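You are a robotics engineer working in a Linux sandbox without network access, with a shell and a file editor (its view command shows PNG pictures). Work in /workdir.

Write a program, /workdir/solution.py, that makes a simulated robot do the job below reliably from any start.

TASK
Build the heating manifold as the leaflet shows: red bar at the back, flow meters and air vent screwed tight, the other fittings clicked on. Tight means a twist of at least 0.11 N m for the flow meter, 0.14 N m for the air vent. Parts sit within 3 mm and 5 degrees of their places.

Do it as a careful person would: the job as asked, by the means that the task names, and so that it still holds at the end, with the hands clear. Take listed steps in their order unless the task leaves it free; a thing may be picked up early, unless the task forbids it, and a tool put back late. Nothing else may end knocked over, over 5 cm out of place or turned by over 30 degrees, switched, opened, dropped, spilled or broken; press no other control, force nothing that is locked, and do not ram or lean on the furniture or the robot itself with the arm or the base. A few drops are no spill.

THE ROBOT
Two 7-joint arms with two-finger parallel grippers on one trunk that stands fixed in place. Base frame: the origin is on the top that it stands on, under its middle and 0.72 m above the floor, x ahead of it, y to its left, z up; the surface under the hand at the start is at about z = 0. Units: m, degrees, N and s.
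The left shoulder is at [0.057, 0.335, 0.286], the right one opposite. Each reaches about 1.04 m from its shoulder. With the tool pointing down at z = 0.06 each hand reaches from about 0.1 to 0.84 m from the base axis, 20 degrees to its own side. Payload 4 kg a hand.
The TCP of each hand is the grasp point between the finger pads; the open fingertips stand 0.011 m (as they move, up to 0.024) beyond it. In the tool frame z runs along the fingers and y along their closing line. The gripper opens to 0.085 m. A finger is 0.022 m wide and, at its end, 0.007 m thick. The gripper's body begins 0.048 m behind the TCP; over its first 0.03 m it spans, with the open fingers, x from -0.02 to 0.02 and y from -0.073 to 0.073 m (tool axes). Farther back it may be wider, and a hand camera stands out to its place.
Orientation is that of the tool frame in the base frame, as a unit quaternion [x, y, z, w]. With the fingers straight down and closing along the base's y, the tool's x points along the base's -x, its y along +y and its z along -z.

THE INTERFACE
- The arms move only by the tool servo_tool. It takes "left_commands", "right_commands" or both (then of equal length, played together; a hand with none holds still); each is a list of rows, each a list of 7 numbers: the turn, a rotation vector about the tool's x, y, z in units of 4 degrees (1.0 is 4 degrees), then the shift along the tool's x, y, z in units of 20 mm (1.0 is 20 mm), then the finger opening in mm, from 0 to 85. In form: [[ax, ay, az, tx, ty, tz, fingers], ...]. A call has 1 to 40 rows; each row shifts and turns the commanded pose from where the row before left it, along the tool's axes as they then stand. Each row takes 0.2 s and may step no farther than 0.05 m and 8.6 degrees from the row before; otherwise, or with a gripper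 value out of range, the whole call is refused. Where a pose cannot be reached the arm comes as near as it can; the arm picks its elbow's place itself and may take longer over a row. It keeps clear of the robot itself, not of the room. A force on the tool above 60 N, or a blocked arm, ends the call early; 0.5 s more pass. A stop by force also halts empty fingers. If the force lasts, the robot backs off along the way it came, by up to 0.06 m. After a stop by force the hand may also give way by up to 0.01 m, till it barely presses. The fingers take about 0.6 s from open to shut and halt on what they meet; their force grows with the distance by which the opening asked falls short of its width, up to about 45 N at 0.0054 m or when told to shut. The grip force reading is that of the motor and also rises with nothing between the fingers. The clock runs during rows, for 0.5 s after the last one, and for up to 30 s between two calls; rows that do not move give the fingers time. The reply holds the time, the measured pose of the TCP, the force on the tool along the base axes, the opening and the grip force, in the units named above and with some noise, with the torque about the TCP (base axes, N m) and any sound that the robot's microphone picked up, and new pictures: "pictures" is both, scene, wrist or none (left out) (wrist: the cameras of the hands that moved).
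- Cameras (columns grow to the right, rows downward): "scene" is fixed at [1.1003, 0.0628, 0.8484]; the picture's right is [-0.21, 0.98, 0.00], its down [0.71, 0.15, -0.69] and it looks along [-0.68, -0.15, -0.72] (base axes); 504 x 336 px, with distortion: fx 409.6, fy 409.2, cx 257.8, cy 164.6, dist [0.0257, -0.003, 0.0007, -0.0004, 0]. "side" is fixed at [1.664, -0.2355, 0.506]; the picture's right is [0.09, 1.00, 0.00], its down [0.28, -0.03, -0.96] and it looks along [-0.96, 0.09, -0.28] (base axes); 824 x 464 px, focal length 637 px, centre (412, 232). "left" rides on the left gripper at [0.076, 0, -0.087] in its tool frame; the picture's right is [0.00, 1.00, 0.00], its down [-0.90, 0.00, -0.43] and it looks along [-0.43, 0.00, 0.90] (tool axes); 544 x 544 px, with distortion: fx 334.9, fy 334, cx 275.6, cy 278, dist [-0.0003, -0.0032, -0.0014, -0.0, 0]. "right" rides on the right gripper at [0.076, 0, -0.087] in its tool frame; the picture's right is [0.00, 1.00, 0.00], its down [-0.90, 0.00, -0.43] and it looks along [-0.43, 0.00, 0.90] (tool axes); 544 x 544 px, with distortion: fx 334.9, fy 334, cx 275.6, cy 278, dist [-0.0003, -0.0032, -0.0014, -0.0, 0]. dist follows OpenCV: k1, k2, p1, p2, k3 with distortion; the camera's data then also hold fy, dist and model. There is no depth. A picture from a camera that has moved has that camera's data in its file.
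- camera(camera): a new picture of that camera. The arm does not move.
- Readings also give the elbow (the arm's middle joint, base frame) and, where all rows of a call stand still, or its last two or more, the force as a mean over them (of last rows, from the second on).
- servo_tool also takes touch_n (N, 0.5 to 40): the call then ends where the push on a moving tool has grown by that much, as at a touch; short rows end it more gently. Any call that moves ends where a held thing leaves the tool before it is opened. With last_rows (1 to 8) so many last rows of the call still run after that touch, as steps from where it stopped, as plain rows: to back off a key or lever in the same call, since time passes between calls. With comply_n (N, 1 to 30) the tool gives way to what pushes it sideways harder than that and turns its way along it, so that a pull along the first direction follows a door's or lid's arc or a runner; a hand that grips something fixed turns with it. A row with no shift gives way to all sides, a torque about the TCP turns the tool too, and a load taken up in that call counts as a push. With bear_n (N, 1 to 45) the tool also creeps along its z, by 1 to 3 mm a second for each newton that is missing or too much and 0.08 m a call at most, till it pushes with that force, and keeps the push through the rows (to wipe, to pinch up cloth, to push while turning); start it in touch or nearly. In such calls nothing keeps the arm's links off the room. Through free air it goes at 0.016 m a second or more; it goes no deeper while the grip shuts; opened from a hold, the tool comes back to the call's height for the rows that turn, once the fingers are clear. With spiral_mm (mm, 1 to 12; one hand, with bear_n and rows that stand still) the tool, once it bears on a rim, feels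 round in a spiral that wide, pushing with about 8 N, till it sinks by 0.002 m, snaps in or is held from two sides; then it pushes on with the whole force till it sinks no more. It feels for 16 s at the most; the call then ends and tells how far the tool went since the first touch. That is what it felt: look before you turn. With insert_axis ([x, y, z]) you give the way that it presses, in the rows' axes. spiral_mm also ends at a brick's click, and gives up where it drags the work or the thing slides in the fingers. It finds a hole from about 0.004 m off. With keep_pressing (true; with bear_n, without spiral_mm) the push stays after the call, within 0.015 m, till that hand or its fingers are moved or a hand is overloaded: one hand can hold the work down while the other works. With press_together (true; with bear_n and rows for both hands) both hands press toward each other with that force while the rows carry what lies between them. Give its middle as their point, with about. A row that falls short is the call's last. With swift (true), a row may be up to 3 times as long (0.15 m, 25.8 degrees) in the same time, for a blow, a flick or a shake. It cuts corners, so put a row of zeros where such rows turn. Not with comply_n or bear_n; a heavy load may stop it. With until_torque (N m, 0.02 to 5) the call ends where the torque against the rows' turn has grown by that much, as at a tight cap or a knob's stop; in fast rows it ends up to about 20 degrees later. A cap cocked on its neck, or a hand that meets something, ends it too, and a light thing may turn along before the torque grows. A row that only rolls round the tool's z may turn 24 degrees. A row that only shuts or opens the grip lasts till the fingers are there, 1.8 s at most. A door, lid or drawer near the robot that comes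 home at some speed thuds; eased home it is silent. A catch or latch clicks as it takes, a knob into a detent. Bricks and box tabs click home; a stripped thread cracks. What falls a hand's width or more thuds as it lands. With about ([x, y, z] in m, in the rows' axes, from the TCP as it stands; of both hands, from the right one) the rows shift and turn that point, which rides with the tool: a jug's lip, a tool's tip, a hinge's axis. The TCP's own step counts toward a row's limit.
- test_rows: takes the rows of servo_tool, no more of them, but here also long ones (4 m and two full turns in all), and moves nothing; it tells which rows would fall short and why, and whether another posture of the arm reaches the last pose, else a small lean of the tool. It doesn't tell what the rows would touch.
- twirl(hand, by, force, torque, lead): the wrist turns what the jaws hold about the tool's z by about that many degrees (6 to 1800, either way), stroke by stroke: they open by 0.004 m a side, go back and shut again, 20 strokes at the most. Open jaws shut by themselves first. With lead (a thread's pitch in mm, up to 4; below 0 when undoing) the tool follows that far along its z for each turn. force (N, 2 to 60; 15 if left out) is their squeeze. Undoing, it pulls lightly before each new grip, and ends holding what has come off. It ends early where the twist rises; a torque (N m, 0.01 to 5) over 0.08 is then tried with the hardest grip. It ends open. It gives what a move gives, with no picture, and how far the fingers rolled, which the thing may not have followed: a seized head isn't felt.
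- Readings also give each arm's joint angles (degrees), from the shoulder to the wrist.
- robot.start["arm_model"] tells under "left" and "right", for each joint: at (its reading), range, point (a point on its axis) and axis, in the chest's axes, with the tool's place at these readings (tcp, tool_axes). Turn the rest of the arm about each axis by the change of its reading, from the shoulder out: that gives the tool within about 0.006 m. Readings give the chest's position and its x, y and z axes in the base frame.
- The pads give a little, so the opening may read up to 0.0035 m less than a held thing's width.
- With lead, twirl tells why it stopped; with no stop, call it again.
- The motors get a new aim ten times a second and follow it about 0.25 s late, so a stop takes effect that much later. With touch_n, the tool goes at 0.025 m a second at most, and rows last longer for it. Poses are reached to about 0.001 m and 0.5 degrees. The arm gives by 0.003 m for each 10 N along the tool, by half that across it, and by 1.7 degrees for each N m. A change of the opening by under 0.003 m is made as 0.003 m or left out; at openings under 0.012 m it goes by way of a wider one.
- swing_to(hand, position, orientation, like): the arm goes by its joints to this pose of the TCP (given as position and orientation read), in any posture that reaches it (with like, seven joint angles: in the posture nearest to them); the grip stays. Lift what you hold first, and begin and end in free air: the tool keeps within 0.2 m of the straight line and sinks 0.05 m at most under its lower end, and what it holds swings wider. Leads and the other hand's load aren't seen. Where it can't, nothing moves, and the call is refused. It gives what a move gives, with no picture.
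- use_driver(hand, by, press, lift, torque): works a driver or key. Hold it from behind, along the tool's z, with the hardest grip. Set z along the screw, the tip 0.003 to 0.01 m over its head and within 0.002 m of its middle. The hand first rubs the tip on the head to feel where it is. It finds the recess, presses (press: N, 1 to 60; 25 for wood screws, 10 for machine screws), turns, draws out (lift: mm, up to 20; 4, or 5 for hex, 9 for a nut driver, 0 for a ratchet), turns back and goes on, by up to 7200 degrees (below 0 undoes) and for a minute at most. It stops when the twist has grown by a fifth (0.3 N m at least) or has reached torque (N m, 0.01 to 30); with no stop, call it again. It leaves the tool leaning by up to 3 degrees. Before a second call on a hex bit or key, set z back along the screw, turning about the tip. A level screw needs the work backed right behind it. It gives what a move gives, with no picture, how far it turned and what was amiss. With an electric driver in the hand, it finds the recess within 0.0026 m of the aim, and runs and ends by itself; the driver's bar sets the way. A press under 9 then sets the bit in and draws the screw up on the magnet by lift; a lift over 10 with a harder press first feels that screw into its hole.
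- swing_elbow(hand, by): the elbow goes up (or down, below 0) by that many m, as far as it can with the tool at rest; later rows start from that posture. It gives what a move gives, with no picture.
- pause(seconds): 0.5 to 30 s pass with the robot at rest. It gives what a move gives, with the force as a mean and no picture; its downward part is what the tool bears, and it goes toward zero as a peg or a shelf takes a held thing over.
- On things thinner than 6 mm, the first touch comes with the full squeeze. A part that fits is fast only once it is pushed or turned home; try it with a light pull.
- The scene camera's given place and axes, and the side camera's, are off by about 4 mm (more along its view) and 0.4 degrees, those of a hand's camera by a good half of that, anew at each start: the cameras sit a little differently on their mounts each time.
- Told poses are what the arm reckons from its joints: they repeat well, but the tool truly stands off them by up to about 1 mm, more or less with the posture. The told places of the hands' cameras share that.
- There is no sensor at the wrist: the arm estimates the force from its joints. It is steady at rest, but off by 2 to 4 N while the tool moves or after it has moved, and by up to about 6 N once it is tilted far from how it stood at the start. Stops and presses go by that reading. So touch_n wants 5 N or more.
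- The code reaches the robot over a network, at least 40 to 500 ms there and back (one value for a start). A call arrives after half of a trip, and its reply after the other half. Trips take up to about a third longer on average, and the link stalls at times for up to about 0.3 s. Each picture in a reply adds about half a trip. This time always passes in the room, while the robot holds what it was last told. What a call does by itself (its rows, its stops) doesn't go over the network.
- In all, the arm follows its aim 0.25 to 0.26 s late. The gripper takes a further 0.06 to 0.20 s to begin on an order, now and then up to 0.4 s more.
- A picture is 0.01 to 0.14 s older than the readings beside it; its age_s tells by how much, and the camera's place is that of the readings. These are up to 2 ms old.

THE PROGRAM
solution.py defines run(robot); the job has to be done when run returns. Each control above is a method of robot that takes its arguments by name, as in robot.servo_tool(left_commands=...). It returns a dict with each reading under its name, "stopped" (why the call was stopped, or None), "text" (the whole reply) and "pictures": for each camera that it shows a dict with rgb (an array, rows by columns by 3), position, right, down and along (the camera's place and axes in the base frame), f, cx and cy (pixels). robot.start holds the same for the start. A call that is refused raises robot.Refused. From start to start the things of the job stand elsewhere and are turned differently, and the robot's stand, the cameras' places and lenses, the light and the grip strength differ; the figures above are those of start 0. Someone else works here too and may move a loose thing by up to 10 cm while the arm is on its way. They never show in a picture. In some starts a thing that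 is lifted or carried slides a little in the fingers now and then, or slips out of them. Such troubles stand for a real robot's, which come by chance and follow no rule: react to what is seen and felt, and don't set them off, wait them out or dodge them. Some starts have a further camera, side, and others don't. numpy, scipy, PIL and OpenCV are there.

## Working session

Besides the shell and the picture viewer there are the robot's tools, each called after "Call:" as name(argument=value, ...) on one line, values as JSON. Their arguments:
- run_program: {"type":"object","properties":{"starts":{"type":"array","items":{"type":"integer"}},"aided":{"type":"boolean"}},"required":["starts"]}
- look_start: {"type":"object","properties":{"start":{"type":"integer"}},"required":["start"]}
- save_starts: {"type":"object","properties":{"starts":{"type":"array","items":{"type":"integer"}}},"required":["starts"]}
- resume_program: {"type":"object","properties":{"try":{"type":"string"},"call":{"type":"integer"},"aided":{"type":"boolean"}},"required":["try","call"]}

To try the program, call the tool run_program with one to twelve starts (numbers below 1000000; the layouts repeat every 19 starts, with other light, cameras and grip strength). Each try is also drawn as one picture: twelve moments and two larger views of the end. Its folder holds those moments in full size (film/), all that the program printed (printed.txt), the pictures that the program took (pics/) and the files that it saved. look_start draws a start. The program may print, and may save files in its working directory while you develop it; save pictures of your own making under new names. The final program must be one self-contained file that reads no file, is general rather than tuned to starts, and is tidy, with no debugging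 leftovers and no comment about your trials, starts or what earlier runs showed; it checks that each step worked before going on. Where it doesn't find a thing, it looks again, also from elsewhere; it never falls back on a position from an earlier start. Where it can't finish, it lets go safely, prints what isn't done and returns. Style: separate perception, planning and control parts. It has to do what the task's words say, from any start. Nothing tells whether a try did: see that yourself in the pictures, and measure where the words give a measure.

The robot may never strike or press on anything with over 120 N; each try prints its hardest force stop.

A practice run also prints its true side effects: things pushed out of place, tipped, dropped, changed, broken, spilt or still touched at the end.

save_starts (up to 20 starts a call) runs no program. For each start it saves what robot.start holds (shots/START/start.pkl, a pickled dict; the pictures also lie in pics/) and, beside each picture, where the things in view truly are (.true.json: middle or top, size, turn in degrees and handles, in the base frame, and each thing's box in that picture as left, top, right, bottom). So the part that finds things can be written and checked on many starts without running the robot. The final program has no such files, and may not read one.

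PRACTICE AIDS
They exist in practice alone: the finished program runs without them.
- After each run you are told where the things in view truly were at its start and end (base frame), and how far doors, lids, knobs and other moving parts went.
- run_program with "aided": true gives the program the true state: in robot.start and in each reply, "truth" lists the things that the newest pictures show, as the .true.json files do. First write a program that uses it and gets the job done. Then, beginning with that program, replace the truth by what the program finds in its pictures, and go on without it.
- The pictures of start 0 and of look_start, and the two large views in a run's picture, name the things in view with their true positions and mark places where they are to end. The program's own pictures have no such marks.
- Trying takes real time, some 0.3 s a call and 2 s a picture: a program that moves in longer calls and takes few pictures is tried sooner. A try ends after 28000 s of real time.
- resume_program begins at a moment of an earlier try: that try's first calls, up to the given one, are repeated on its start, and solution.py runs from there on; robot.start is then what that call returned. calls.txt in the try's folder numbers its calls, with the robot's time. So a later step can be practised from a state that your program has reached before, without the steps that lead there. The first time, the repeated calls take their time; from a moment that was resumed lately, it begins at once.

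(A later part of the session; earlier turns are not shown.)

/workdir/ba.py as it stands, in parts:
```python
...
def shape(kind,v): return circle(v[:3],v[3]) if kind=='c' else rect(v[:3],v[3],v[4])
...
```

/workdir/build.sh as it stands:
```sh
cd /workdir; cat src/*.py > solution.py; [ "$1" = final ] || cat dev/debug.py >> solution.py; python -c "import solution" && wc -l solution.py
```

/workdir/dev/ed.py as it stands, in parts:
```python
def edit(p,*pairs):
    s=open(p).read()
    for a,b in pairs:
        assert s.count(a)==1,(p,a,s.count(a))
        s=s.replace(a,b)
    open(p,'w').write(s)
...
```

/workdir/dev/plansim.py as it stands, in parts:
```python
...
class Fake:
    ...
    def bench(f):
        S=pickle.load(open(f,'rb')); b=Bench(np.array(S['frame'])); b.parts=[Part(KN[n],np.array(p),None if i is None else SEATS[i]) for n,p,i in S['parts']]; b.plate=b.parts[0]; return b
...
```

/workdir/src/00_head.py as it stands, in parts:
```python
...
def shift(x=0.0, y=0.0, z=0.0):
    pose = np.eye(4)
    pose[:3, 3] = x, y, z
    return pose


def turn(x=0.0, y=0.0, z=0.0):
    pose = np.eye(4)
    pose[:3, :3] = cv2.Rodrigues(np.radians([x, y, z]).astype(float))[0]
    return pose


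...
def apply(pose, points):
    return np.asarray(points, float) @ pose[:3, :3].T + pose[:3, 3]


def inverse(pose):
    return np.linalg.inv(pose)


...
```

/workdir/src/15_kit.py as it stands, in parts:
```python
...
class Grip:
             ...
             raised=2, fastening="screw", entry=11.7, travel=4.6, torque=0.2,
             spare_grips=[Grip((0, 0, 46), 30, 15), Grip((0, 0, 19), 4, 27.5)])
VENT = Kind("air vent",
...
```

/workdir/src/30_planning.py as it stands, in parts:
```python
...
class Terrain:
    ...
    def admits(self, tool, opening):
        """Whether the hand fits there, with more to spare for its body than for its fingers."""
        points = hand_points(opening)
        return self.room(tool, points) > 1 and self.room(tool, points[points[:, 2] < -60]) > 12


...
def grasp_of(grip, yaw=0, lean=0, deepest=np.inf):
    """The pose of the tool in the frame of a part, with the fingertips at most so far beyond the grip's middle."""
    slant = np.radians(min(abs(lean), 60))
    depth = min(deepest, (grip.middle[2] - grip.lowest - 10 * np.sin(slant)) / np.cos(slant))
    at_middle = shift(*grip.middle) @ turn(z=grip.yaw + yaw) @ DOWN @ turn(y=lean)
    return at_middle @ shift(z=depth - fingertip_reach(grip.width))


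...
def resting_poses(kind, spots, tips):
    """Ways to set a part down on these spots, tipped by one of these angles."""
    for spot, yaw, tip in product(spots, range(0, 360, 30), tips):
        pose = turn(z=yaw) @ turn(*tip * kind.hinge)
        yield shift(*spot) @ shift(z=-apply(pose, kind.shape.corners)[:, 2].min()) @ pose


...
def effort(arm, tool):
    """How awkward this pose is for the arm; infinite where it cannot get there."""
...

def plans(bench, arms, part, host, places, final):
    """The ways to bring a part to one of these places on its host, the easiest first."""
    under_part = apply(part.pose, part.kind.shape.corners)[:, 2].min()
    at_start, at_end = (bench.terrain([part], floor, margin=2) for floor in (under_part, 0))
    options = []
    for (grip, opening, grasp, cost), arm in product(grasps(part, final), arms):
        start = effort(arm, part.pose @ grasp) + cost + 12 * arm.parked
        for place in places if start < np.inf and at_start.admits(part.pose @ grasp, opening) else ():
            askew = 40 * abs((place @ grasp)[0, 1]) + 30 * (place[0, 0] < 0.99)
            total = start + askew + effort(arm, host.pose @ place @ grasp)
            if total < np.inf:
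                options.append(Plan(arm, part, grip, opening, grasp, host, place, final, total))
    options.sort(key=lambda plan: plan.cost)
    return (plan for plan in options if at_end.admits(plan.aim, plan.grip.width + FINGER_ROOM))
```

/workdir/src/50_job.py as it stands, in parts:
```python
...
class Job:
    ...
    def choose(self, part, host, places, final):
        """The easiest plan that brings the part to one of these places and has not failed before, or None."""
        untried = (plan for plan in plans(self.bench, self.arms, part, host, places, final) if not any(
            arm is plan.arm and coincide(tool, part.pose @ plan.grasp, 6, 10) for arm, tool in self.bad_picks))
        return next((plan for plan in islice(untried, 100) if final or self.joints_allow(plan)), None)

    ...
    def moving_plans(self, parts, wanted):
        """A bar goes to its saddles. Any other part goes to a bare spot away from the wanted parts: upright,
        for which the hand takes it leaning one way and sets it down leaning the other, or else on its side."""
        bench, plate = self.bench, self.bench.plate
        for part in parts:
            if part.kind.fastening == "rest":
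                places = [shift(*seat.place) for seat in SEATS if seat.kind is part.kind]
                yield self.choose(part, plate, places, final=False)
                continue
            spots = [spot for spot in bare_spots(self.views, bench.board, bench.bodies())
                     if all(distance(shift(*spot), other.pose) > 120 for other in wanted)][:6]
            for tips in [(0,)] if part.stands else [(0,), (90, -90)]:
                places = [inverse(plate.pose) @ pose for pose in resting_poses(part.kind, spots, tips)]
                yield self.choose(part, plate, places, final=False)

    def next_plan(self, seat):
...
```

```bash
cd /workdir && cat dev/plansim.py dev/x_slip.py dev/debug.py; cat /tmp/a.py; nproc
```

```text
exec(open('/workdir/dev/run.py').read().replace("KINDS={s.kind.name:s.kind for s in SEATS}; KINDS['plate']=PLATE","KN={s.kind.name:s.kind for s in SEATS}; KN['plate']=PLATE"))
import re
class Fake:
    Refused=RuntimeError
    def __init__(s,n): s.start=pickle.load(open(f'/workdir/shots/{n%19}/start.pkl','rb')); s.start.setdefault('text','')
Arm.can_visit=lambda s,stops: True
def load(run,t):
    fs={float(os.path.basename(f)[6:-4]):f for f in glob.glob(f'/workdir/runs/{run}/state_*.pkl')}
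    job=Job(Fake(int(run.split('start')[1])))
    def bench(f):
        S=pickle.load(open(f,'rb')); b=Bench(np.array(S['frame'])); b.parts=[Part(KN[n],np.array(p),None if i is None else SEATS[i]) for n,p,i in S['parts']]; b.plate=b.parts[0]; return b
    b0=bench(fs[min(fs)]); b0.note_holders()
    t=max(k for k in fs if k<=t); job.bench=bench(fs[t]); job.bench.holders=b0.holders
    R=Run(run); idx=[i for i,l in enumerate(R.looks) if l['t']<t and l['pose'][2,3]>225 and l['gap']>80][-16:]
    job.views=[R.view(i) for i in idx]
    return job
def simulate(job,kind,log):
    b=job.bench
    for step in range(14):
        seats=[s for s in b.open_seats() if s.kind is kind]
        if not seats or not b.loose(kind): return True
        t=time.process_time()
        try: p=job.next_plan(seats[0])
        except Mishap as m: log.append(f'STUCK({time.process_time()-t:.0f}s)'); return False
        log.append(f"{'fit' if p.final else 'move'}:{p.part.kind.name.split()[-1]}"+(f"[t{tilt(p.part.pose):.0f}>{tilt(p.target):.0f} w{p.grip.width:.0f}+{p.opening-p.grip.width:.0f} L{180-tilt(p.part.pose@p.grasp):.0f}/{180-tilt(p.aim):.0f} c{p.cost:.0f} {time.process_time()-t:.0f}s]" if not p.final or p.cost>130 else ''))
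        p.part.pose=p.target
        if p.final: p.part.seat=seats[0]
        elif not p.part.stands and p.part.kind is METER:
            q=p.part.pose@turn(y=10*np.sign(-p.part.pose[2,0])); p.part.pose=shift(z=BOARD_TOP-apply(q,METER.shape.corners)[:,2].min())@q
    return False
if __name__=='__main__':
    cases=[]
    for f in sorted(glob.glob('/workdir/runs/027_*/log.txt')):
        L=open(f).read().splitlines(); seen=set()
        for i,l in enumerate(L):
            m=re.match(r'!! MISHAP the (.*) cannot be reached t(\d+)',l)
            if m:
                seat=next(x for x in reversed(L[:i]) if x.startswith('==')); key=re.sub(r' t[\d.]+ real.*','',seat)
                nxt=next((x for x in L[i:] if x.startswith('==')),None)
                if key not in seen and nxt and nxt.startswith(key): seen.add(key); cases.append((f.split('/')[-2],float(nxt.split()[-3][1:])+0.01,KN[m[1]]))
    for n,(run,t,kind) in enumerate(cases):
        if n%2!=int(sys.argv[1]): continue
        job=load(run,t); log=[]; F=inverse(job.bench.frame)
        where=[f"({(F@p.pose)[0,3]:.0f},{(F@p.pose)[1,3]:.0f},{p.pose[2,3]:.0f})t{tilt(p.pose):.0f}" for p in job.bench.loose(kind) if not p.stands]
        ok=simulate(job,kind,log); print(run[9:],int(t),kind.name,*where,'OK' if ok else 'FAIL',*log,flush=True)

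import random as _random
_rng = [None]; _dropped = set(); _seat = [None]
_P = dict(rest=0.3, click=0.33, screw=0.3)
_fit1 = Job.fit
def _fit2(self, seat):
    _seat[0] = seat; return _fit1(self, seat)
Job.fit = _fit2
_fo0 = Arm.follow
def _fo(self, poses, step=35.0, **kw):
    j = _J[0]
    if j and j.held and j.plan.arm is self and j.plan.tries == 1 and j.plan.final and _seat[0] not in _dropped and len(poses) > 3:
        _dropped.add(_seat[0])
        rng = _rng[0] = _rng[0] or _random.Random(int(1e4 * abs(j.bench.frame[0, 3])))
        kind = j.plan.part.kind
        if rng.random() < _P[kind.fastening]:
            rows = self._rows(poses, step)
            k = min(len(rows), 38, 3 + (rng.randint(0, 5) if kind.fastening == 'rest' else rng.choice([rng.randint(0, 6), rng.randint(3, 14), rng.randint(0, len(rows))])))
            rows = rows[:k]; wide = min(85.0, j.plan.grip.width + 25)
            for r in rows[-3:]: r[6] = wide
            self.opening = wide
            self._servo(rows + self._still(2))
            self.set_fingers(0)
            print(f'## DROP {kind.name} at row {k} t{_now():.0f}')
            raise Mishap('dev drop')
    return _fo0(self, poses, step, **kw)
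Arm.follow = _fo
def _assemble(self):
    for seat in self.bench.open_seats():
        try: self.persist(self.fit, seat)
        except Mishap:
            print(f'## GIVEUP {seat} t{_now():.0f}'); _print0('GIVEUP', seat, f't{_now():.0f}')
            if seat.kind.fastening == 'rest': raise
            self.back_off()
            if self.held: self.put_back(self.plan)
            for p in self.bench.loose(seat.kind):
                if not p.stands: self.bench.forget(p)
            self.bench.parts.append(Part(seat.kind, self.bench.target(seat), seat))


# ---------------- dev instrumentation ----------------
import time as _time, traceback as _tb, pickle as _pickle
np.set_printoptions(precision=1, suppress=True, linewidth=200)
_J = [None]; _looks = []
_print0 = print
def print(*a):
    with open('log.txt', 'a') as f: _print0(*a, file=f)
def _F():
    j = _J[0]
    return np.eye(4) if j is None or j.bench is None else j.bench.frame
def _b(p): return inverse(_F()) @ p
def _f(p):
    q = _b(p); s = 1 if q[2, 2] > 0 else -1
    return f"({q[0,3]:.1f},{q[1,3]:.1f},{q[2,3]:.1f}|{wrap(bearing(q[:,1])-90):.1f}|{np.degrees(np.arcsin(q[0,2]))*s:.1f},{np.degrees(np.arcsin(q[1,2]))*s:.1f})"
def _now():
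    j = _J[0]
    return max(a.reply['time'] for a in j.arms) if j else 0
_KINDS = {s.kind.name: s.kind for s in SEATS}; _KINDS['plate'] = PLATE
def _truth(kind, pose):
    j = _J[0]; rep = max((a.reply for a in j.arms), key=lambda r: r['time'])
    t = rep.get('truth')
    if not t: return ''
    t = [x for x in t if x['name'] == kind.name]
    if not t: return ''
    c = apply(pose, (-32.2, 0, 20) if 'bar' in kind.name and kind is not CLAMP else (0, 0, kind.shape.height / 2))
    x = min(t, key=lambda x: np.linalg.norm(1000 * np.array(x['centre']) - c))
    return f" err{(c - 1000*np.array(x['centre'])) @ _F()[:3,:3]} tilt {tilt(pose):.0f}/{x['tilt']}"
_servo0 = Arm._servo
def _extra(rep):
    return ' | '.join(x for x in rep['text'].split('\n') if x and not x.startswith(('left_', 'right_', 'time', 'chest', 'left joints', 'right joints', 'pictures'))).replace("the commanded pose now lies on the row's line, as far along as the tool got", '').replace('the force on the tool changed by as much as was asked', 'TOUCH')
def _show(a, tag):
    if 'pictures' in tag: _looks.append(dict(t=a.reply['time'], side=a.side, pose=a.pose, gap=a.gap, truth=a.reply.get('truth')))
    l = a.reply; R = _F()[:3, :3]
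    print(f"    {a.side[0]} t{l['time']:.0f} {tag} {_f(a.pose)} F{np.array(l[a.side+'_contact_force'])@R} g{a.gap:.1f} q{np.round(l[a.side+'_joint angles']).astype(int)} {_extra(l)}")
def _servo(self, rows, **kw):
    r = _servo0(self, rows, **kw); _show(self, f"{len(rows)}r " + ','.join(kw)); return r
Arm._servo = _servo
_tw0 = Arm.twirl
def _tw(self, *a, **k):
    r = _tw0(self, *a, **k); _show(self, f'twirl {r}'); return r
Arm.twirl = _tw
_cv0 = Arm.can_visit
def _cv(self, stops):
    r = _cv0(self, stops)
    if not r: print('  CANNOT', self.side, len(stops), _f(stops[-1]))
    return r
Arm.can_visit = _cv
_align0 = align
_lastfit = [None]; _fits = []
def align(*a, **k):
    f = _align0(*a, **k); _lastfit[0] = f; _fits.append(f); del _fits[:-5]; return f
_la0 = Bench.look_again
def _la(self, parts, views, *a, **k):
    p0 = parts[0].pose; r = _la0(self, parts, views, *a, **k); f = _lastfit[0]
    print(f"  LOC {parts[0].kind.name}+{len(parts)-1} {_f(f.pose)} d{(_b(f.pose)-_b(p0))[:3,3]} s{f.support:.2f}{_truth(parts[0].kind, f.pose)}"); return r
Bench.look_again = _la
_lh0 = locate_held
def locate_held(shape, pose, grip, view, tool):
    del _fits[:]; kind = next(k for k in _KINDS.values() if k.shape is shape)
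    p = _lh0(shape, pose, grip, view, tool); slid = distance(p, pose) > 1
    print(f"  HELD {kind.name} {'SLID' if slid else ''} {_f(p)} d{(p-pose)[:3,3]@tool[:3,:3]} rot{rotation_between(pose,p)@(pose[:3,:3].T@tool[:3,:3])}{_truth(kind, p)} s", *[f"{f.support:.2f}" for f in _fits]); return p
_lg0 = locate_gripped
def locate_gripped(kind, pose, view):
    p = _lg0(kind, pose, view); print(f"  GRIP {kind.name} {_f(p)} d{(_b(p)-_b(pose))[:3,3]} s{_lastfit[0].support:.2f}{_truth(kind, p)}"); return p
_det0 = detect
def detect(kind, *a, **k):
    t = _time.process_time(); r = _det0(kind, *a, **k); print(f"  DET {kind.name} {_time.process_time()-t:.1f}s", *[_f(p.pose) + f"{p.support:.2f}" for p in r]); return r
_da0 = detect_astray
def detect_astray(kind, *a, **k):
    t = _time.process_time(); r = _da0(kind, *a, **k); print(f"  ASTRAY {kind.name} {_time.process_time()-t:.1f}s", *[_f(p.pose) + f"{p.support:.2f}/{p.evidence:.0f} t{tilt(p.pose):.0f}{_truth(kind, p.pose)}" for p in r[:3]]); return r
_nt0 = Bench.note
def _nt(self, kind, fits):
    n = len(self.parts); _nt0(self, kind, fits)
    if self.holders:
        for p in self.parts[n:]: print(f"  NOTE {kind.name} {_f(p.pose)} t{tilt(p.pose):.0f}{_truth(kind, p.pose)}")
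Bench.note = _nt
_bs0 = bare_spots
def bare_spots(*a):
    r = _bs0(*a); print('  BARE', *[apply(inverse(_F()), p)[:2].round() for p in r[:8]], len(r)); return r
_cal0 = calibrate
def calibrate(*a, **k):
    r = _cal0(*a, **k); m = _lastfit[0].mount; print('  CAL', np.round(m[:3, 3], 2).tolist(), np.round(rotation_between(np.eye(4), m), 2).tolist(), _f(r[1]), f"s{_lastfit[0].support:.2f}"); return r
_fit0 = Job.fit
def _fit(self, seat):
    print(f"== {seat} t{_now():.1f} real {_time.time()-_T0:.0f}")
    b = self.bench
    if not self.held: _pickle.dump(dict(frame=b.frame.tolist(), lost=b.lost_at.tolist(), holders=[([s.corners.tolist() for s in sh.solids], p.tolist()) for sh, p in b.holders], parts=[(p.kind.name, p.pose.tolist(), SEATS.index(p.seat) if p.seat else None) for p in b.parts],
        arms=[(None if a.mount is None else a.mount.tolist(), a.parked, a.opening, None if a.lever is None else a.lever.tolist()) for a in self.arms]), open(f'state_{_now():.1f}.pkl', 'wb'))
    return _fit0(self, seat)
Job.fit = _fit
_ch0 = Job.choose
def _ch(self, *a, **k):
    t = _time.process_time(); p = _ch0(self, *a, **k)
    if p is None: print(f"  NOPLAN {a[0].kind.name} {_f(a[0].pose)} t{tilt(a[0].pose):.0f} {len(a[2])} places {k} {_time.process_time()-t:.1f}s"); return p
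    print(f"  PLAN {'fit' if p.final else 'move'} {p.part.kind.name} t{tilt(p.part.pose):.0f}>{tilt(p.target):.0f} w{p.grip.width}/{p.opening} {p.arm.side} part{_f(p.part.pose)} tool{_f(p.part.pose @ p.grasp)} aim{_f(p.aim)} cost {p.cost:.0f} {_time.process_time()-t:.1f}s"); return p
Job.choose = _ch
_mi0 = Mishap.__init__
def _mi(self, *a):
    print('!! MISHAP', *a, f't{_now():.0f}'); _mi0(self, *a)
Mishap.__init__ = _mi
_ji0 = Job.__init__
def _ji(self, robot):
    _ji0(self, robot); _J[0] = self
Job.__init__ = _ji
_run0 = run
_T0 = _time.time()
_STATE = None
def _assemble(self):
    for seat in self.bench.open_seats(): self.persist(self.fit, seat)
def _restore(self):
    b = self.bench = Bench(np.array(_STATE['frame']))
    b.parts = [Part(_KINDS[n], np.array(p), None if i is None else SEATS[i]) for n, p, i in _STATE['parts']]; b.plate = b.parts[0]
    b.holders = [(Shape(*[Solid('grey', c) for c in cs]), np.array(p)) for cs, p in _STATE.get('holders', [])]
    b.lost_at = np.array(_STATE.get('lost', _STATE['frame']))
    for a, (m, parked, opening, lever) in zip(self.arms, _STATE['arms']):
        a.mount = None if m is None else np.array(m); a.parked = parked; a.opening = opening; a.lever = None if lever is None else np.array(lever)
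def _build(self):
    if _STATE: _restore(self)
    else: self.persist(self.find_plate); self.persist(self.survey)
    _assemble(self)
Job.build = _build
def run(robot):
    try: _run0(robot)
    except Exception: print(_tb.format_exc())
    j = _J[0]
    _pickle.dump(dict(looks=_looks, frame=_F(), arms={a.side: (a.lever, a.mount) for a in j.arms}), open('looks.pkl', 'wb'))
    _print0(f"END t{_now():.0f} real {_time.time()-_T0:.0f} cpu {_time.process_time():.0f} open {len(j.bench.open_seats())}")
import sys; sys.argv=['x','0']; __name__='m'
exec(open('/workdir/dev/plansim.py').read())
job=load('027_start21',1155.5); b=job.bench
part=[p for p in b.loose(METER) if not p.stands][0]
print(len(bare_spots(job.views,b.board,b.bodies())))
q=b.frame@shift(0,-170)@turn(y=100); part.pose=shift(z=18-apply(q,METER.shape.corners)[:,2].min())@q
up=b.frame@shift(0,-170,18)
T=Terrain(b.frame,[],18,2)
for g in METER.spare_grips:
  for lean in range(-100,101,5):
    row=''
    for yaw in (0,):
      for d in (11,8,5,2,-1,-4):
        G=grasp_of(g,yaw,lean,d); pts=hand_points(g.width+16); body=pts[pts[:,2]<-60]
        a,c=part.pose@G,up@G
        if 180-tilt(a)<70 and 180-tilt(c)<70: row+=f" | {T.room(a,pts):4.0f} {T.room(a,body):3.0f} /{T.room(c,pts):3.0f} {T.room(c,body):3.0f}"
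    if row: print(g.width,lean,round(180-tilt(a)),row)
q=b.frame@shift(0,-170)@turn(y=-100); part.pose=shift(z=18-apply(q,METER.shape.corners)[:,2].min())@q
for g in METER.spare_grips:
  for lean in range(-100,101,5):
    row=''
    for d in (11,8,5,2,-1,-4):
        G=grasp_of(g,0,lean,d); pts=hand_points(g.width+16); body=pts[pts[:,2]<-60]
        a,c=part.pose@G,up@G
        if 180-tilt(a)<70 and 180-tilt(c)<70: row+=f" | {T.room(a,pts):4.0f} {T.room(a,body):3.0f} /{T.room(c,pts):3.0f} {T.room(c,body):3.0f}"
    if row: print(g.width,lean,round(180-tilt(a)),row)
2
```

```bash
cd /workdir && sed -i "s/if __name__=='__main__':/if __name__=='__main__' and sys.argv[1:] and sys.argv[1]!='lib':/" dev/plansim.py && sed -i "1s/.*/import sys; sys.argv=['x','lib']/" /tmp/a.py && sh build.sh && time python /tmp/a.py
```

```text
1736 solution.pyTraceback (most recent call last):
  File "/tmp/a.py", line 4, in <module>
    part=[p for p in b.loose(METER) if not p.stands][0]
         ~~~~~~~~~~~~~~~~~~~~~~~~~~~~~~~~~~~~~~~~~~~^^^
IndexError: list index out of range

real	0m1.670s
user	0m1.505s
sys	0m0.330s
```

```bash
cd /workdir && sed -i '4,5d' /tmp/a.py && sed -i '3a part=Part(METER,np.eye(4))' /tmp/a.py && time python /tmp/a.py
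```

```text
15 -65 35  |   -5  52 / -9  -9 |   -2  55 / -8  -8 |    0  57 / -7  -7 |    3  60 / -6  -6 |    5  62 / -4  -4 |    8  65 / -3  -3
15 -60 40  |   -5  46 /  1   1 |   -3  48 /  3   3 |   -0  50 /  4   4 |    2  53 /  6   6 |    4  55 /  7   7 |    7  57 /  9   9
15 -55 45  |   -5  39 / 12  12 |   -3  41 / 14  14 |   -1  43 / 15  15 |    1  45 / 17  17 |    3  47 / 19  19 |    6  49 / 20  20
15 -50 50  |   -5  32 / 23  23 |   -3  34 / 25  25 |   -1  35 / 27  27 |    1  37 / 29  29 |    3  39 / 31  31 |    5  41 / 33  33
15 -45 55  |   -5  24 / 31  34 |   -3  26 / 33  36 |   -2  28 / 35  38 |    0  29 / 37  41 |    2  31 / 39  43 |    4  33 / 41  45
15 -40 60  |   -5  17 / 31  46 |   -3  18 / 33  48 |   -2  20 / 35  50 |   -0  21 / 38  52 |    1  23 / 40  55 |    3  24 / 42  57
15 -35 65  |   -4   9 / 31  57 |   -3  11 / 34  59 |   -2  12 / 36  62 |   -1  13 / 38  64 |    1  14 / 41  67 |    2  16 / 43  69
27.5 -65 35  |    1  57 /-37 -37 |    3  59 /-35 -35 |    6  61 /-34 -34 |    8  64 /-33 -33 |   11  66 /-32 -32 |   13  69 /-30 -30
27.5 -60 40  |    1  50 /-26 -26 |    3  52 /-25 -25 |    5  55 /-23 -23 |    7  57 /-22 -22 |   10  59 /-20 -20 |   12  61 /-19 -19
27.5 -55 45  |    0  43 /-15 -15 |    2  45 /-14 -14 |    5  47 /-12 -12 |    7  49 /-10 -10 |    9  51 / -9  -9 |   11  54 / -7  -7
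27.5 -50 50  |    0  36 / -4  -4 |    2  38 / -3  -3 |    4  40 / -1  -1 |    6  42 /  1   1 |    8  44 /  3   3 |   10  46 /  5   5
27.5 -45 55  |    0  29 /  4   7 |    2  30 /  7   9 |    4  32 /  9  11 |    5  34 / 11  13 |    7  36 / 13  15 |    9  37 / 15  17
27.5 -40 60  |    0  21 /  5  18 |    2  23 /  7  20 |    3  24 /  9  23 |    5  26 / 11  25 |    6  27 / 14  27 |    8  29 / 16  30
27.5 -35 65  |    1  14 /  5  29 |    2  15 /  7  32 |    3  16 / 10  34 |    4  18 / 12  37 |    6  19 / 15  39 |    7  20 / 17  42
15 35 65  |  -45 -45 / 31  88 |  -44 -44 / 34  91 |  -43 -43 / 36  93 |  -41 -41 / 38  95 |  -40 -40 / 41  98 |  -39 -39 / 43 100
15 40 60  |  -35 -35 / 31  81 |  -33 -33 / 33  84 |  -32 -32 / 35  86 |  -30 -30 / 38  88 |  -29 -29 / 40  91 |  -27 -27 / 42  93
15 45 55  |  -24 -24 / 31  74 |  -22 -22 / 33  77 |  -20 -20 / 35  79 |  -19 -19 / 37  81 |  -17 -17 / 39  83 |  -15 -15 / 41  85
15 50 50  |  -13 -13 / 31  67 |  -11 -11 / 33  69 |   -9  -9 / 35  71 |   -7  -7 / 36  73 |   -5  -5 / 38  75 |   -3  -3 / 40  77
15 55 45  |   -5  -2 / 31  60 |   -3   1 / 32  62 |   -1   3 / 34  63 |    1   5 / 36  65 |    3   7 / 38  67 |    6   9 / 39  69
15 60 40  |   -5  10 / 31  53 |   -3  12 / 32  54 |   -0  14 / 34  56 |    2  17 / 35  57 |    4  19 / 37  59 |    7  21 / 38  60
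15 65 35  |   -5  21 / 31  45 |   -2  24 / 33  46 |    0  26 / 34  48 |    3  28 / 35  49 |    5  31 / 36  50 |    8  33 / 38  51
15 70 30  |   -4  32 / 32  38 |   -2  35 / 33  39 |    1  38 / 34  40 |    4  40 / 35  41 |    6  43 / 36  42 |    9  45 / 37  43
27.5 35 65  |  -41 -41 /  5  61 |  -39 -39 /  7  63 |  -38 -38 / 10  66 |  -37 -37 / 12  68 |  -36 -36 / 15  70 |  -34 -34 / 17  73
27.5 40 60  |  -30 -30 /  5  54 |  -29 -29 /  7  56 |  -27 -27 /  9  59 |  -26 -26 / 11  61 |  -24 -24 / 14  63 |  -23 -23 / 16  65
27.5 45 55  |  -20 -20 /  4  47 |  -18 -18 /  7  49 |  -16 -16 /  9  51 |  -14 -14 / 11  53 |  -13 -13 / 13  56 |  -11 -11 / 15  58
27.5 50 50  |   -9  -9 /  4  40 |   -7  -7 /  6  42 |   -5  -5 /  8  44 |   -3  -3 / 10  46 |   -1  -1 / 12  48 |    1   1 / 14  50
27.5 55 45  |    0   3 /  4  33 |    2   5 /  6  34 |    5   7 /  8  36 |    7   9 /  9  38 |    9  11 / 11  40 |   11  13 / 13  41
27.5 60 40  |    1  14 /  4  25 |    3  16 /  6  27 |    5  19 /  7  28 |    7  21 /  9  30 |   10  23 / 10  31 |   12  26 / 12  33
27.5 65 35  |    1  25 /  5  18 |    3  28 /  6  19 |    6  30 /  7  20 |    8  33 /  9  22 |   11  35 / 10  23 |   13  38 / 11  24
27.5 70 30  |    1  37 /  5  10 |    4  39 /  6  11 |    6  42 /  7  13 |    9  44 /  8  14 |   12  47 /  9  15 |   14  50 / 10  16
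real	0m1.832s
user	0m1.743s
sys	0m0.305s
```

```bash
cd /workdir && cat dev/ed.py && python - <<'E'
exec(open('dev/ed.py').read())
import inspect
E
sed -n 1,40p dev/drops.py
```

```text
def edit(p,*pairs):
    s=open(p).read()
    for a,b in pairs:
        assert s.count(a)==1,(p,a,s.count(a))
        s=s.replace(a,b)
    open(p,'w').write(s)
def between(p,a,b,new):
    s=open(p).read(); i=s.index(a); j=s.index(b,i) if b else len(s); open(p,'w').write(s[:i]+new+s[j:])
import sys,glob,re,collections
tot=collections.Counter()
for f in sorted(glob.glob(f'/workdir/runs/{sys.argv[1]}_*/log.txt')):
    L=open(f).read().splitlines(); name=f.split('/')[-2][4:]
    blocks=[]; cur=None
    for l in L:
        if l.startswith('=='):
            seat=re.sub(r' t[\d.]+ real.*','',l[3:])
            if cur is None or cur['seat']!=seat: cur=dict(seat=seat,t=l.split()[-3],ev=[],drop=False,ok=True); blocks.append(cur)
        elif cur is None: continue
        elif l.startswith('## DROP'): cur['drop']=True; cur['ev'].append('DROP'+l.split()[-2])
        elif l.startswith('## GIVEUP'): cur['ok']=False
        elif l.startswith('Trouble') and 'dev drop' not in l:
            m=l[9:].rstrip('.'); m=re.sub(r'the (flow meter|air vent|bar clamp|valve actuator|dial thermometer|\w+ valve handle|\w+ bar)','X',m)
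            cur['ev'].append({'X cannot be reached':'unreach','X is nowhere to be seen':'unseen','X is not where it was':'notthere','X keeps falling over':'keepsfalling','the fingers missed X':'missed','the fingers met something beside X':'met'}.get(m,m[:60]))
        elif l.startswith('  PLAN'): cur['ev'].append('P')
        elif l.startswith('Traceback'): cur['ev'].append('TRACEBACK')
    for b in blocks:
        if b['drop'] or not b['ok'] or len(b['ev'])>1:
            ev=[]; 
            for e in b['ev']:
                if ev and ev[-1][0]==e: ev[-1][1]+=1
                else: ev.append([e,1])
            print(name,b['t'],'OK  ' if b['ok'] else 'FAIL',b['seat'].split(' at')[0],'|',' '.join(e+(f'*{n}' if n>1 else '') for e,n in ev)[:150])
            if b['drop']: tot[b['seat'].split(' at')[0],b['ok']]+=1
print(sorted(tot.items()))
```

```bash
cd /workdir && python - <<'E'
exec(open('dev/ed.py').read())
edit('src/15_kit.py',("Grip((0, 0, 19), 4, 27.5)","Grip((0, 0, 21), 4, 27.5)"))
edit('src/30_planning.py',
('''def plans(bench, arms, part, host, places, final):''',
'''def easiest_to_raise(bench, arms, part, poses):
    """Those of these poses of a part on its side from which a leaning hand can best take it."""
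    terrain = bench.terrain([part], floor=0, margin=10)
    leaning = [grasp_of(part.kind.spare_grips[0], yaw, lean, 2) for yaw, lean in product((0, 180), (45, -45))]

    def awkwardness(pose):
        tools = [pose @ grasp for grasp in leaning if terrain.admits(shift(z=15) @ pose @ grasp, 60)]
        return min((effort(arm, tool) for arm, tool in product(arms, tools)), default=np.inf)
    return sorted(poses, key=awkwardness)[:len(poses) // 4]


def plans(bench, arms, part, host, places, final):'''),
('''    for spot, yaw, tip in product(spots, range(0, 360, 30), tips):
        pose = turn(z=yaw) @ turn(*tip * kind.hinge)
        yield shift(*spot) @ shift(z=-apply(pose, kind.shape.corners)[:, 2].min()) @ pose
''','''    poses = [turn(z=yaw) @ turn(*tip * kind.hinge) for yaw, tip in product(range(0, 360, 30), tips)]
    return [shift(*spot) @ shift(z=-apply(pose, kind.shape.corners)[:, 2].min()) @ pose
            for spot, pose in product(spots, poses)]
'''))
edit('src/50_job.py',
('''            for tips in [(0,)] if part.stands else [(0,), (90, -90)]:
                places = [inverse(plate.pose) @ pose for pose in resting_poses(part.kind, spots, tips)]
                yield self.choose(part, plate, places, final=False)
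''','''            ways = [resting_poses(part.kind, spots, (0,))]
            if not part.stands:
                ways.append(easiest_to_raise(bench, self.arms, part, resting_poses(part.kind, spots, (90, -90))))
            for poses in ways:
                yield self.choose(part, plate, [inverse(plate.pose) @ pose for pose in poses], final=False)
'''))
E
sh build.sh; (timeout 560 python dev/plansim.py 0 > /tmp/p0.txt 2>&1 & timeout 560 python dev/plansim.py 1 > /tmp/p1.txt 2>&1; wait); cat /tmp/p0.txt /tmp/p1.txt | cut -c1-330
```

```text
1749 solution.py
19 672 bar clamp (128,-74,36)t170 FAIL fit:clamp fit:clamp move:meter[t0>0 w15+16 L0/0 c33 5s] move:thermometer[t0>0 w40+16 L0/0 c45 3s] STUCK(1s)
19 1898 flow meter (21,8,43)t100 FAIL fit:meter STUCK(1s)
19 3071 valve actuator (-14,-15,45)t89 FAIL fit:actuator fit:actuator fit:actuator STUCK(1s)
20 868 bar clamp (133,-73,36)t164 FAIL fit:clamp move:meter[t0>0 w15+16 L0/0 c34 6s] move:thermometer[t0>0 w40+16 L0/0 c44 4s] STUCK(2s)
21 1155 flow meter (286,25,53)t107 OK move:meter[t107>90 w28+16 L2/15 c79 2s] move:meter[t100>0 w28+16 L40/60 c315 2s] fit:meter fit:meter
22 919 flow meter (333,18,49)t99 OK move:meter[t99>90 w28+16 L1/10 c75 1s] move:meter[t100>90 w28+16 L0/10 c71 2s] move:meter[t100>0 w28+16 L40/60 c347 2s] fit:meter fit:meter fit:meter fit:meter
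22 1631 flow meter (333,17,50)t100 OK move:meter[t100>0 w28+16 L35/65 c408 1s] fit:meter
22 2097 valve actuator (72,3,75)t153 FAIL fit:actuator fit:actuator STUCK(1s)
24 2076 flow meter (-85,153,19)t100 FAIL fit:meter fit:meter STUCK(1s)
25 606 bar clamp (-388,-133,26)t89 OK move:clamp[t89>90 w48+16 L1/0 c38 1s] move:clamp[t90>0 w48+16 L40/50 c247 1s] fit:clamp
25 2029 valve actuator (-292,-4,69)t180 OK fit:actuator fit:actuator move:actuator[t180>90 w40+16 L40/50 c231 2s] move:actuator[t90>0 w40+16 L40/50 c201 1s] fit:actuator
27 1282 flow meter OK move:meter[t0>0 w15+7 L20/20 c235 1s] fit:meter
33 1095 flow meter (-8,112,19)t100 FAIL fit:meter STUCK(1s)
33 1978 valve actuator (-296,-34,38)t90 OK fit:actuator move:actuator[t90>0 w40+16 L25/65 c265 1s] fit:actuator
35 2048 flow meter OK move:meter[t0>0 w28+16 L0/0 c37 1s] fit:meter
37 1374 flow meter (174,-40,28)t75 OK move:meter[t75>0 w15+16 L15/60 c255 1s] fit:meter fit:meter fit:meter fit:meter
37 2523 valve actuator (-254,10,37)t89 OK move:actuator[t89>90 w40+16 L16/15 c127 1s] move:actuator[t90>0 w40+16 L45/45 c193 2s] fit:actuator fit:actuator
54 1170 flow meter (281,73,27)t109 OK move:meter[t109>90 w15+16 L16/35 c162 1s] move:meter[t100>0 w28+16 L40/60 c274 1s] fit:meter fit:meter
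19 1547 bar clamp FAIL move:meter[t0>0 w15+16 L0/0 c33 4s] move:thermometer[t0>0 w40+16 L0/0 c45 2s] STUCK(1s)
19 2383 air vent (25,-22,45)t77 FAIL STUCK(2s)
20 628 bar clamp (136,-73,30)t172 FAIL fit:clamp fit:clamp fit:clamp move:meter[t0>0 w15+16 L0/0 c32 6s] move:thermometer[t0>0 w40+16 L0/0 c44 3s] STUCK(1s)
20 1326 bar clamp FAIL STUCK(1s)
22 484 bar clamp OK move:clamp[t0>0 w17+16 L0/0 c67 1s] fit:clamp
22 1010 flow meter (172,123,18)t100 FAIL fit:meter fit:meter STUCK(1s)
22 1746 air vent (286,-67,41)t99 OK move:vent[t99>90 w29+16 L9/0 c109 1s] move:vent[t90>0 w29+16 L35/55 c264 1s] fit:vent
24 751 bar clamp FAIL move:clamp[t0>0 w17+16 L0/0 c43 1s] move:clamp[t0>0 w17+16 L0/0 c43 2s] fit:clamp STUCK(1s)
24 2898 valve actuator (-235,23,38)t89 FAIL fit:actuator STUCK(1s)
25 1557 air vent (174,-11,32)t89 FAIL STUCK(1s)
27 915 flow meter (281,33,50)t99 OK move:meter[t99>0 w15+16 L39/60 c299 1s] fit:meter fit:meter move:meter[t0>0 w15+7 L20/20 c235 1s] fit:meter
33 665 flow meter (169,-34,37)t100 OK move:meter[t100>90 w28+16 L0/10 c99 1s] move:meter[t100>0 w28+16 L40/60 c276 2s] fit:meter fit:meter fit:meter fit:meter
33 1689 valve actuator (-295,-34,38)t90 OK fit:actuator fit:actuator move:actuator[t90>0 w40+16 L25/65 c265 1s] fit:actuator
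35 726 bar clamp (-173,-65,75)t167 OK move:clamp[t167>90 w48+16 L58/40 c351 1s] move:clamp[t90>0 w48+16 L40/50 c276 1s] fit:clamp
37 544 bar clamp (-137,-81,84)t167 FAIL fit:clamp fit:clamp fit:clamp STUCK(1s)
37 2205 valve actuator (-138,-2,76)t180 FAIL fit:actuator fit:actuator fit:actuator STUCK(1s)
54 750 flow meter (25,-6,42)t99 FAIL fit:meter fit:meter fit:meter STUCK(1s)
```

```bash
cd /workdir && python - <<'E'
exec(open('dev/ed.py').read())
edit('dev/x_slip.py',("_P = dict(rest=0.3, click=0.33, screw=0.3)","_P = dict(rest=0.15, click=0.17, screw=0.2)"),
("else rng.choice([rng.randint(0, 6), rng.randint(3, 14), rng.randint(0, len(rows))])))","else rng.choice([rng.randint(0, 4), rng.randint(0, 9)])))"))
E
sh build.sh; cat dev/x_slip.py >> solution.py; python -c "import solution"; cp -r src src_028
```

```text
1749 solution.py
```

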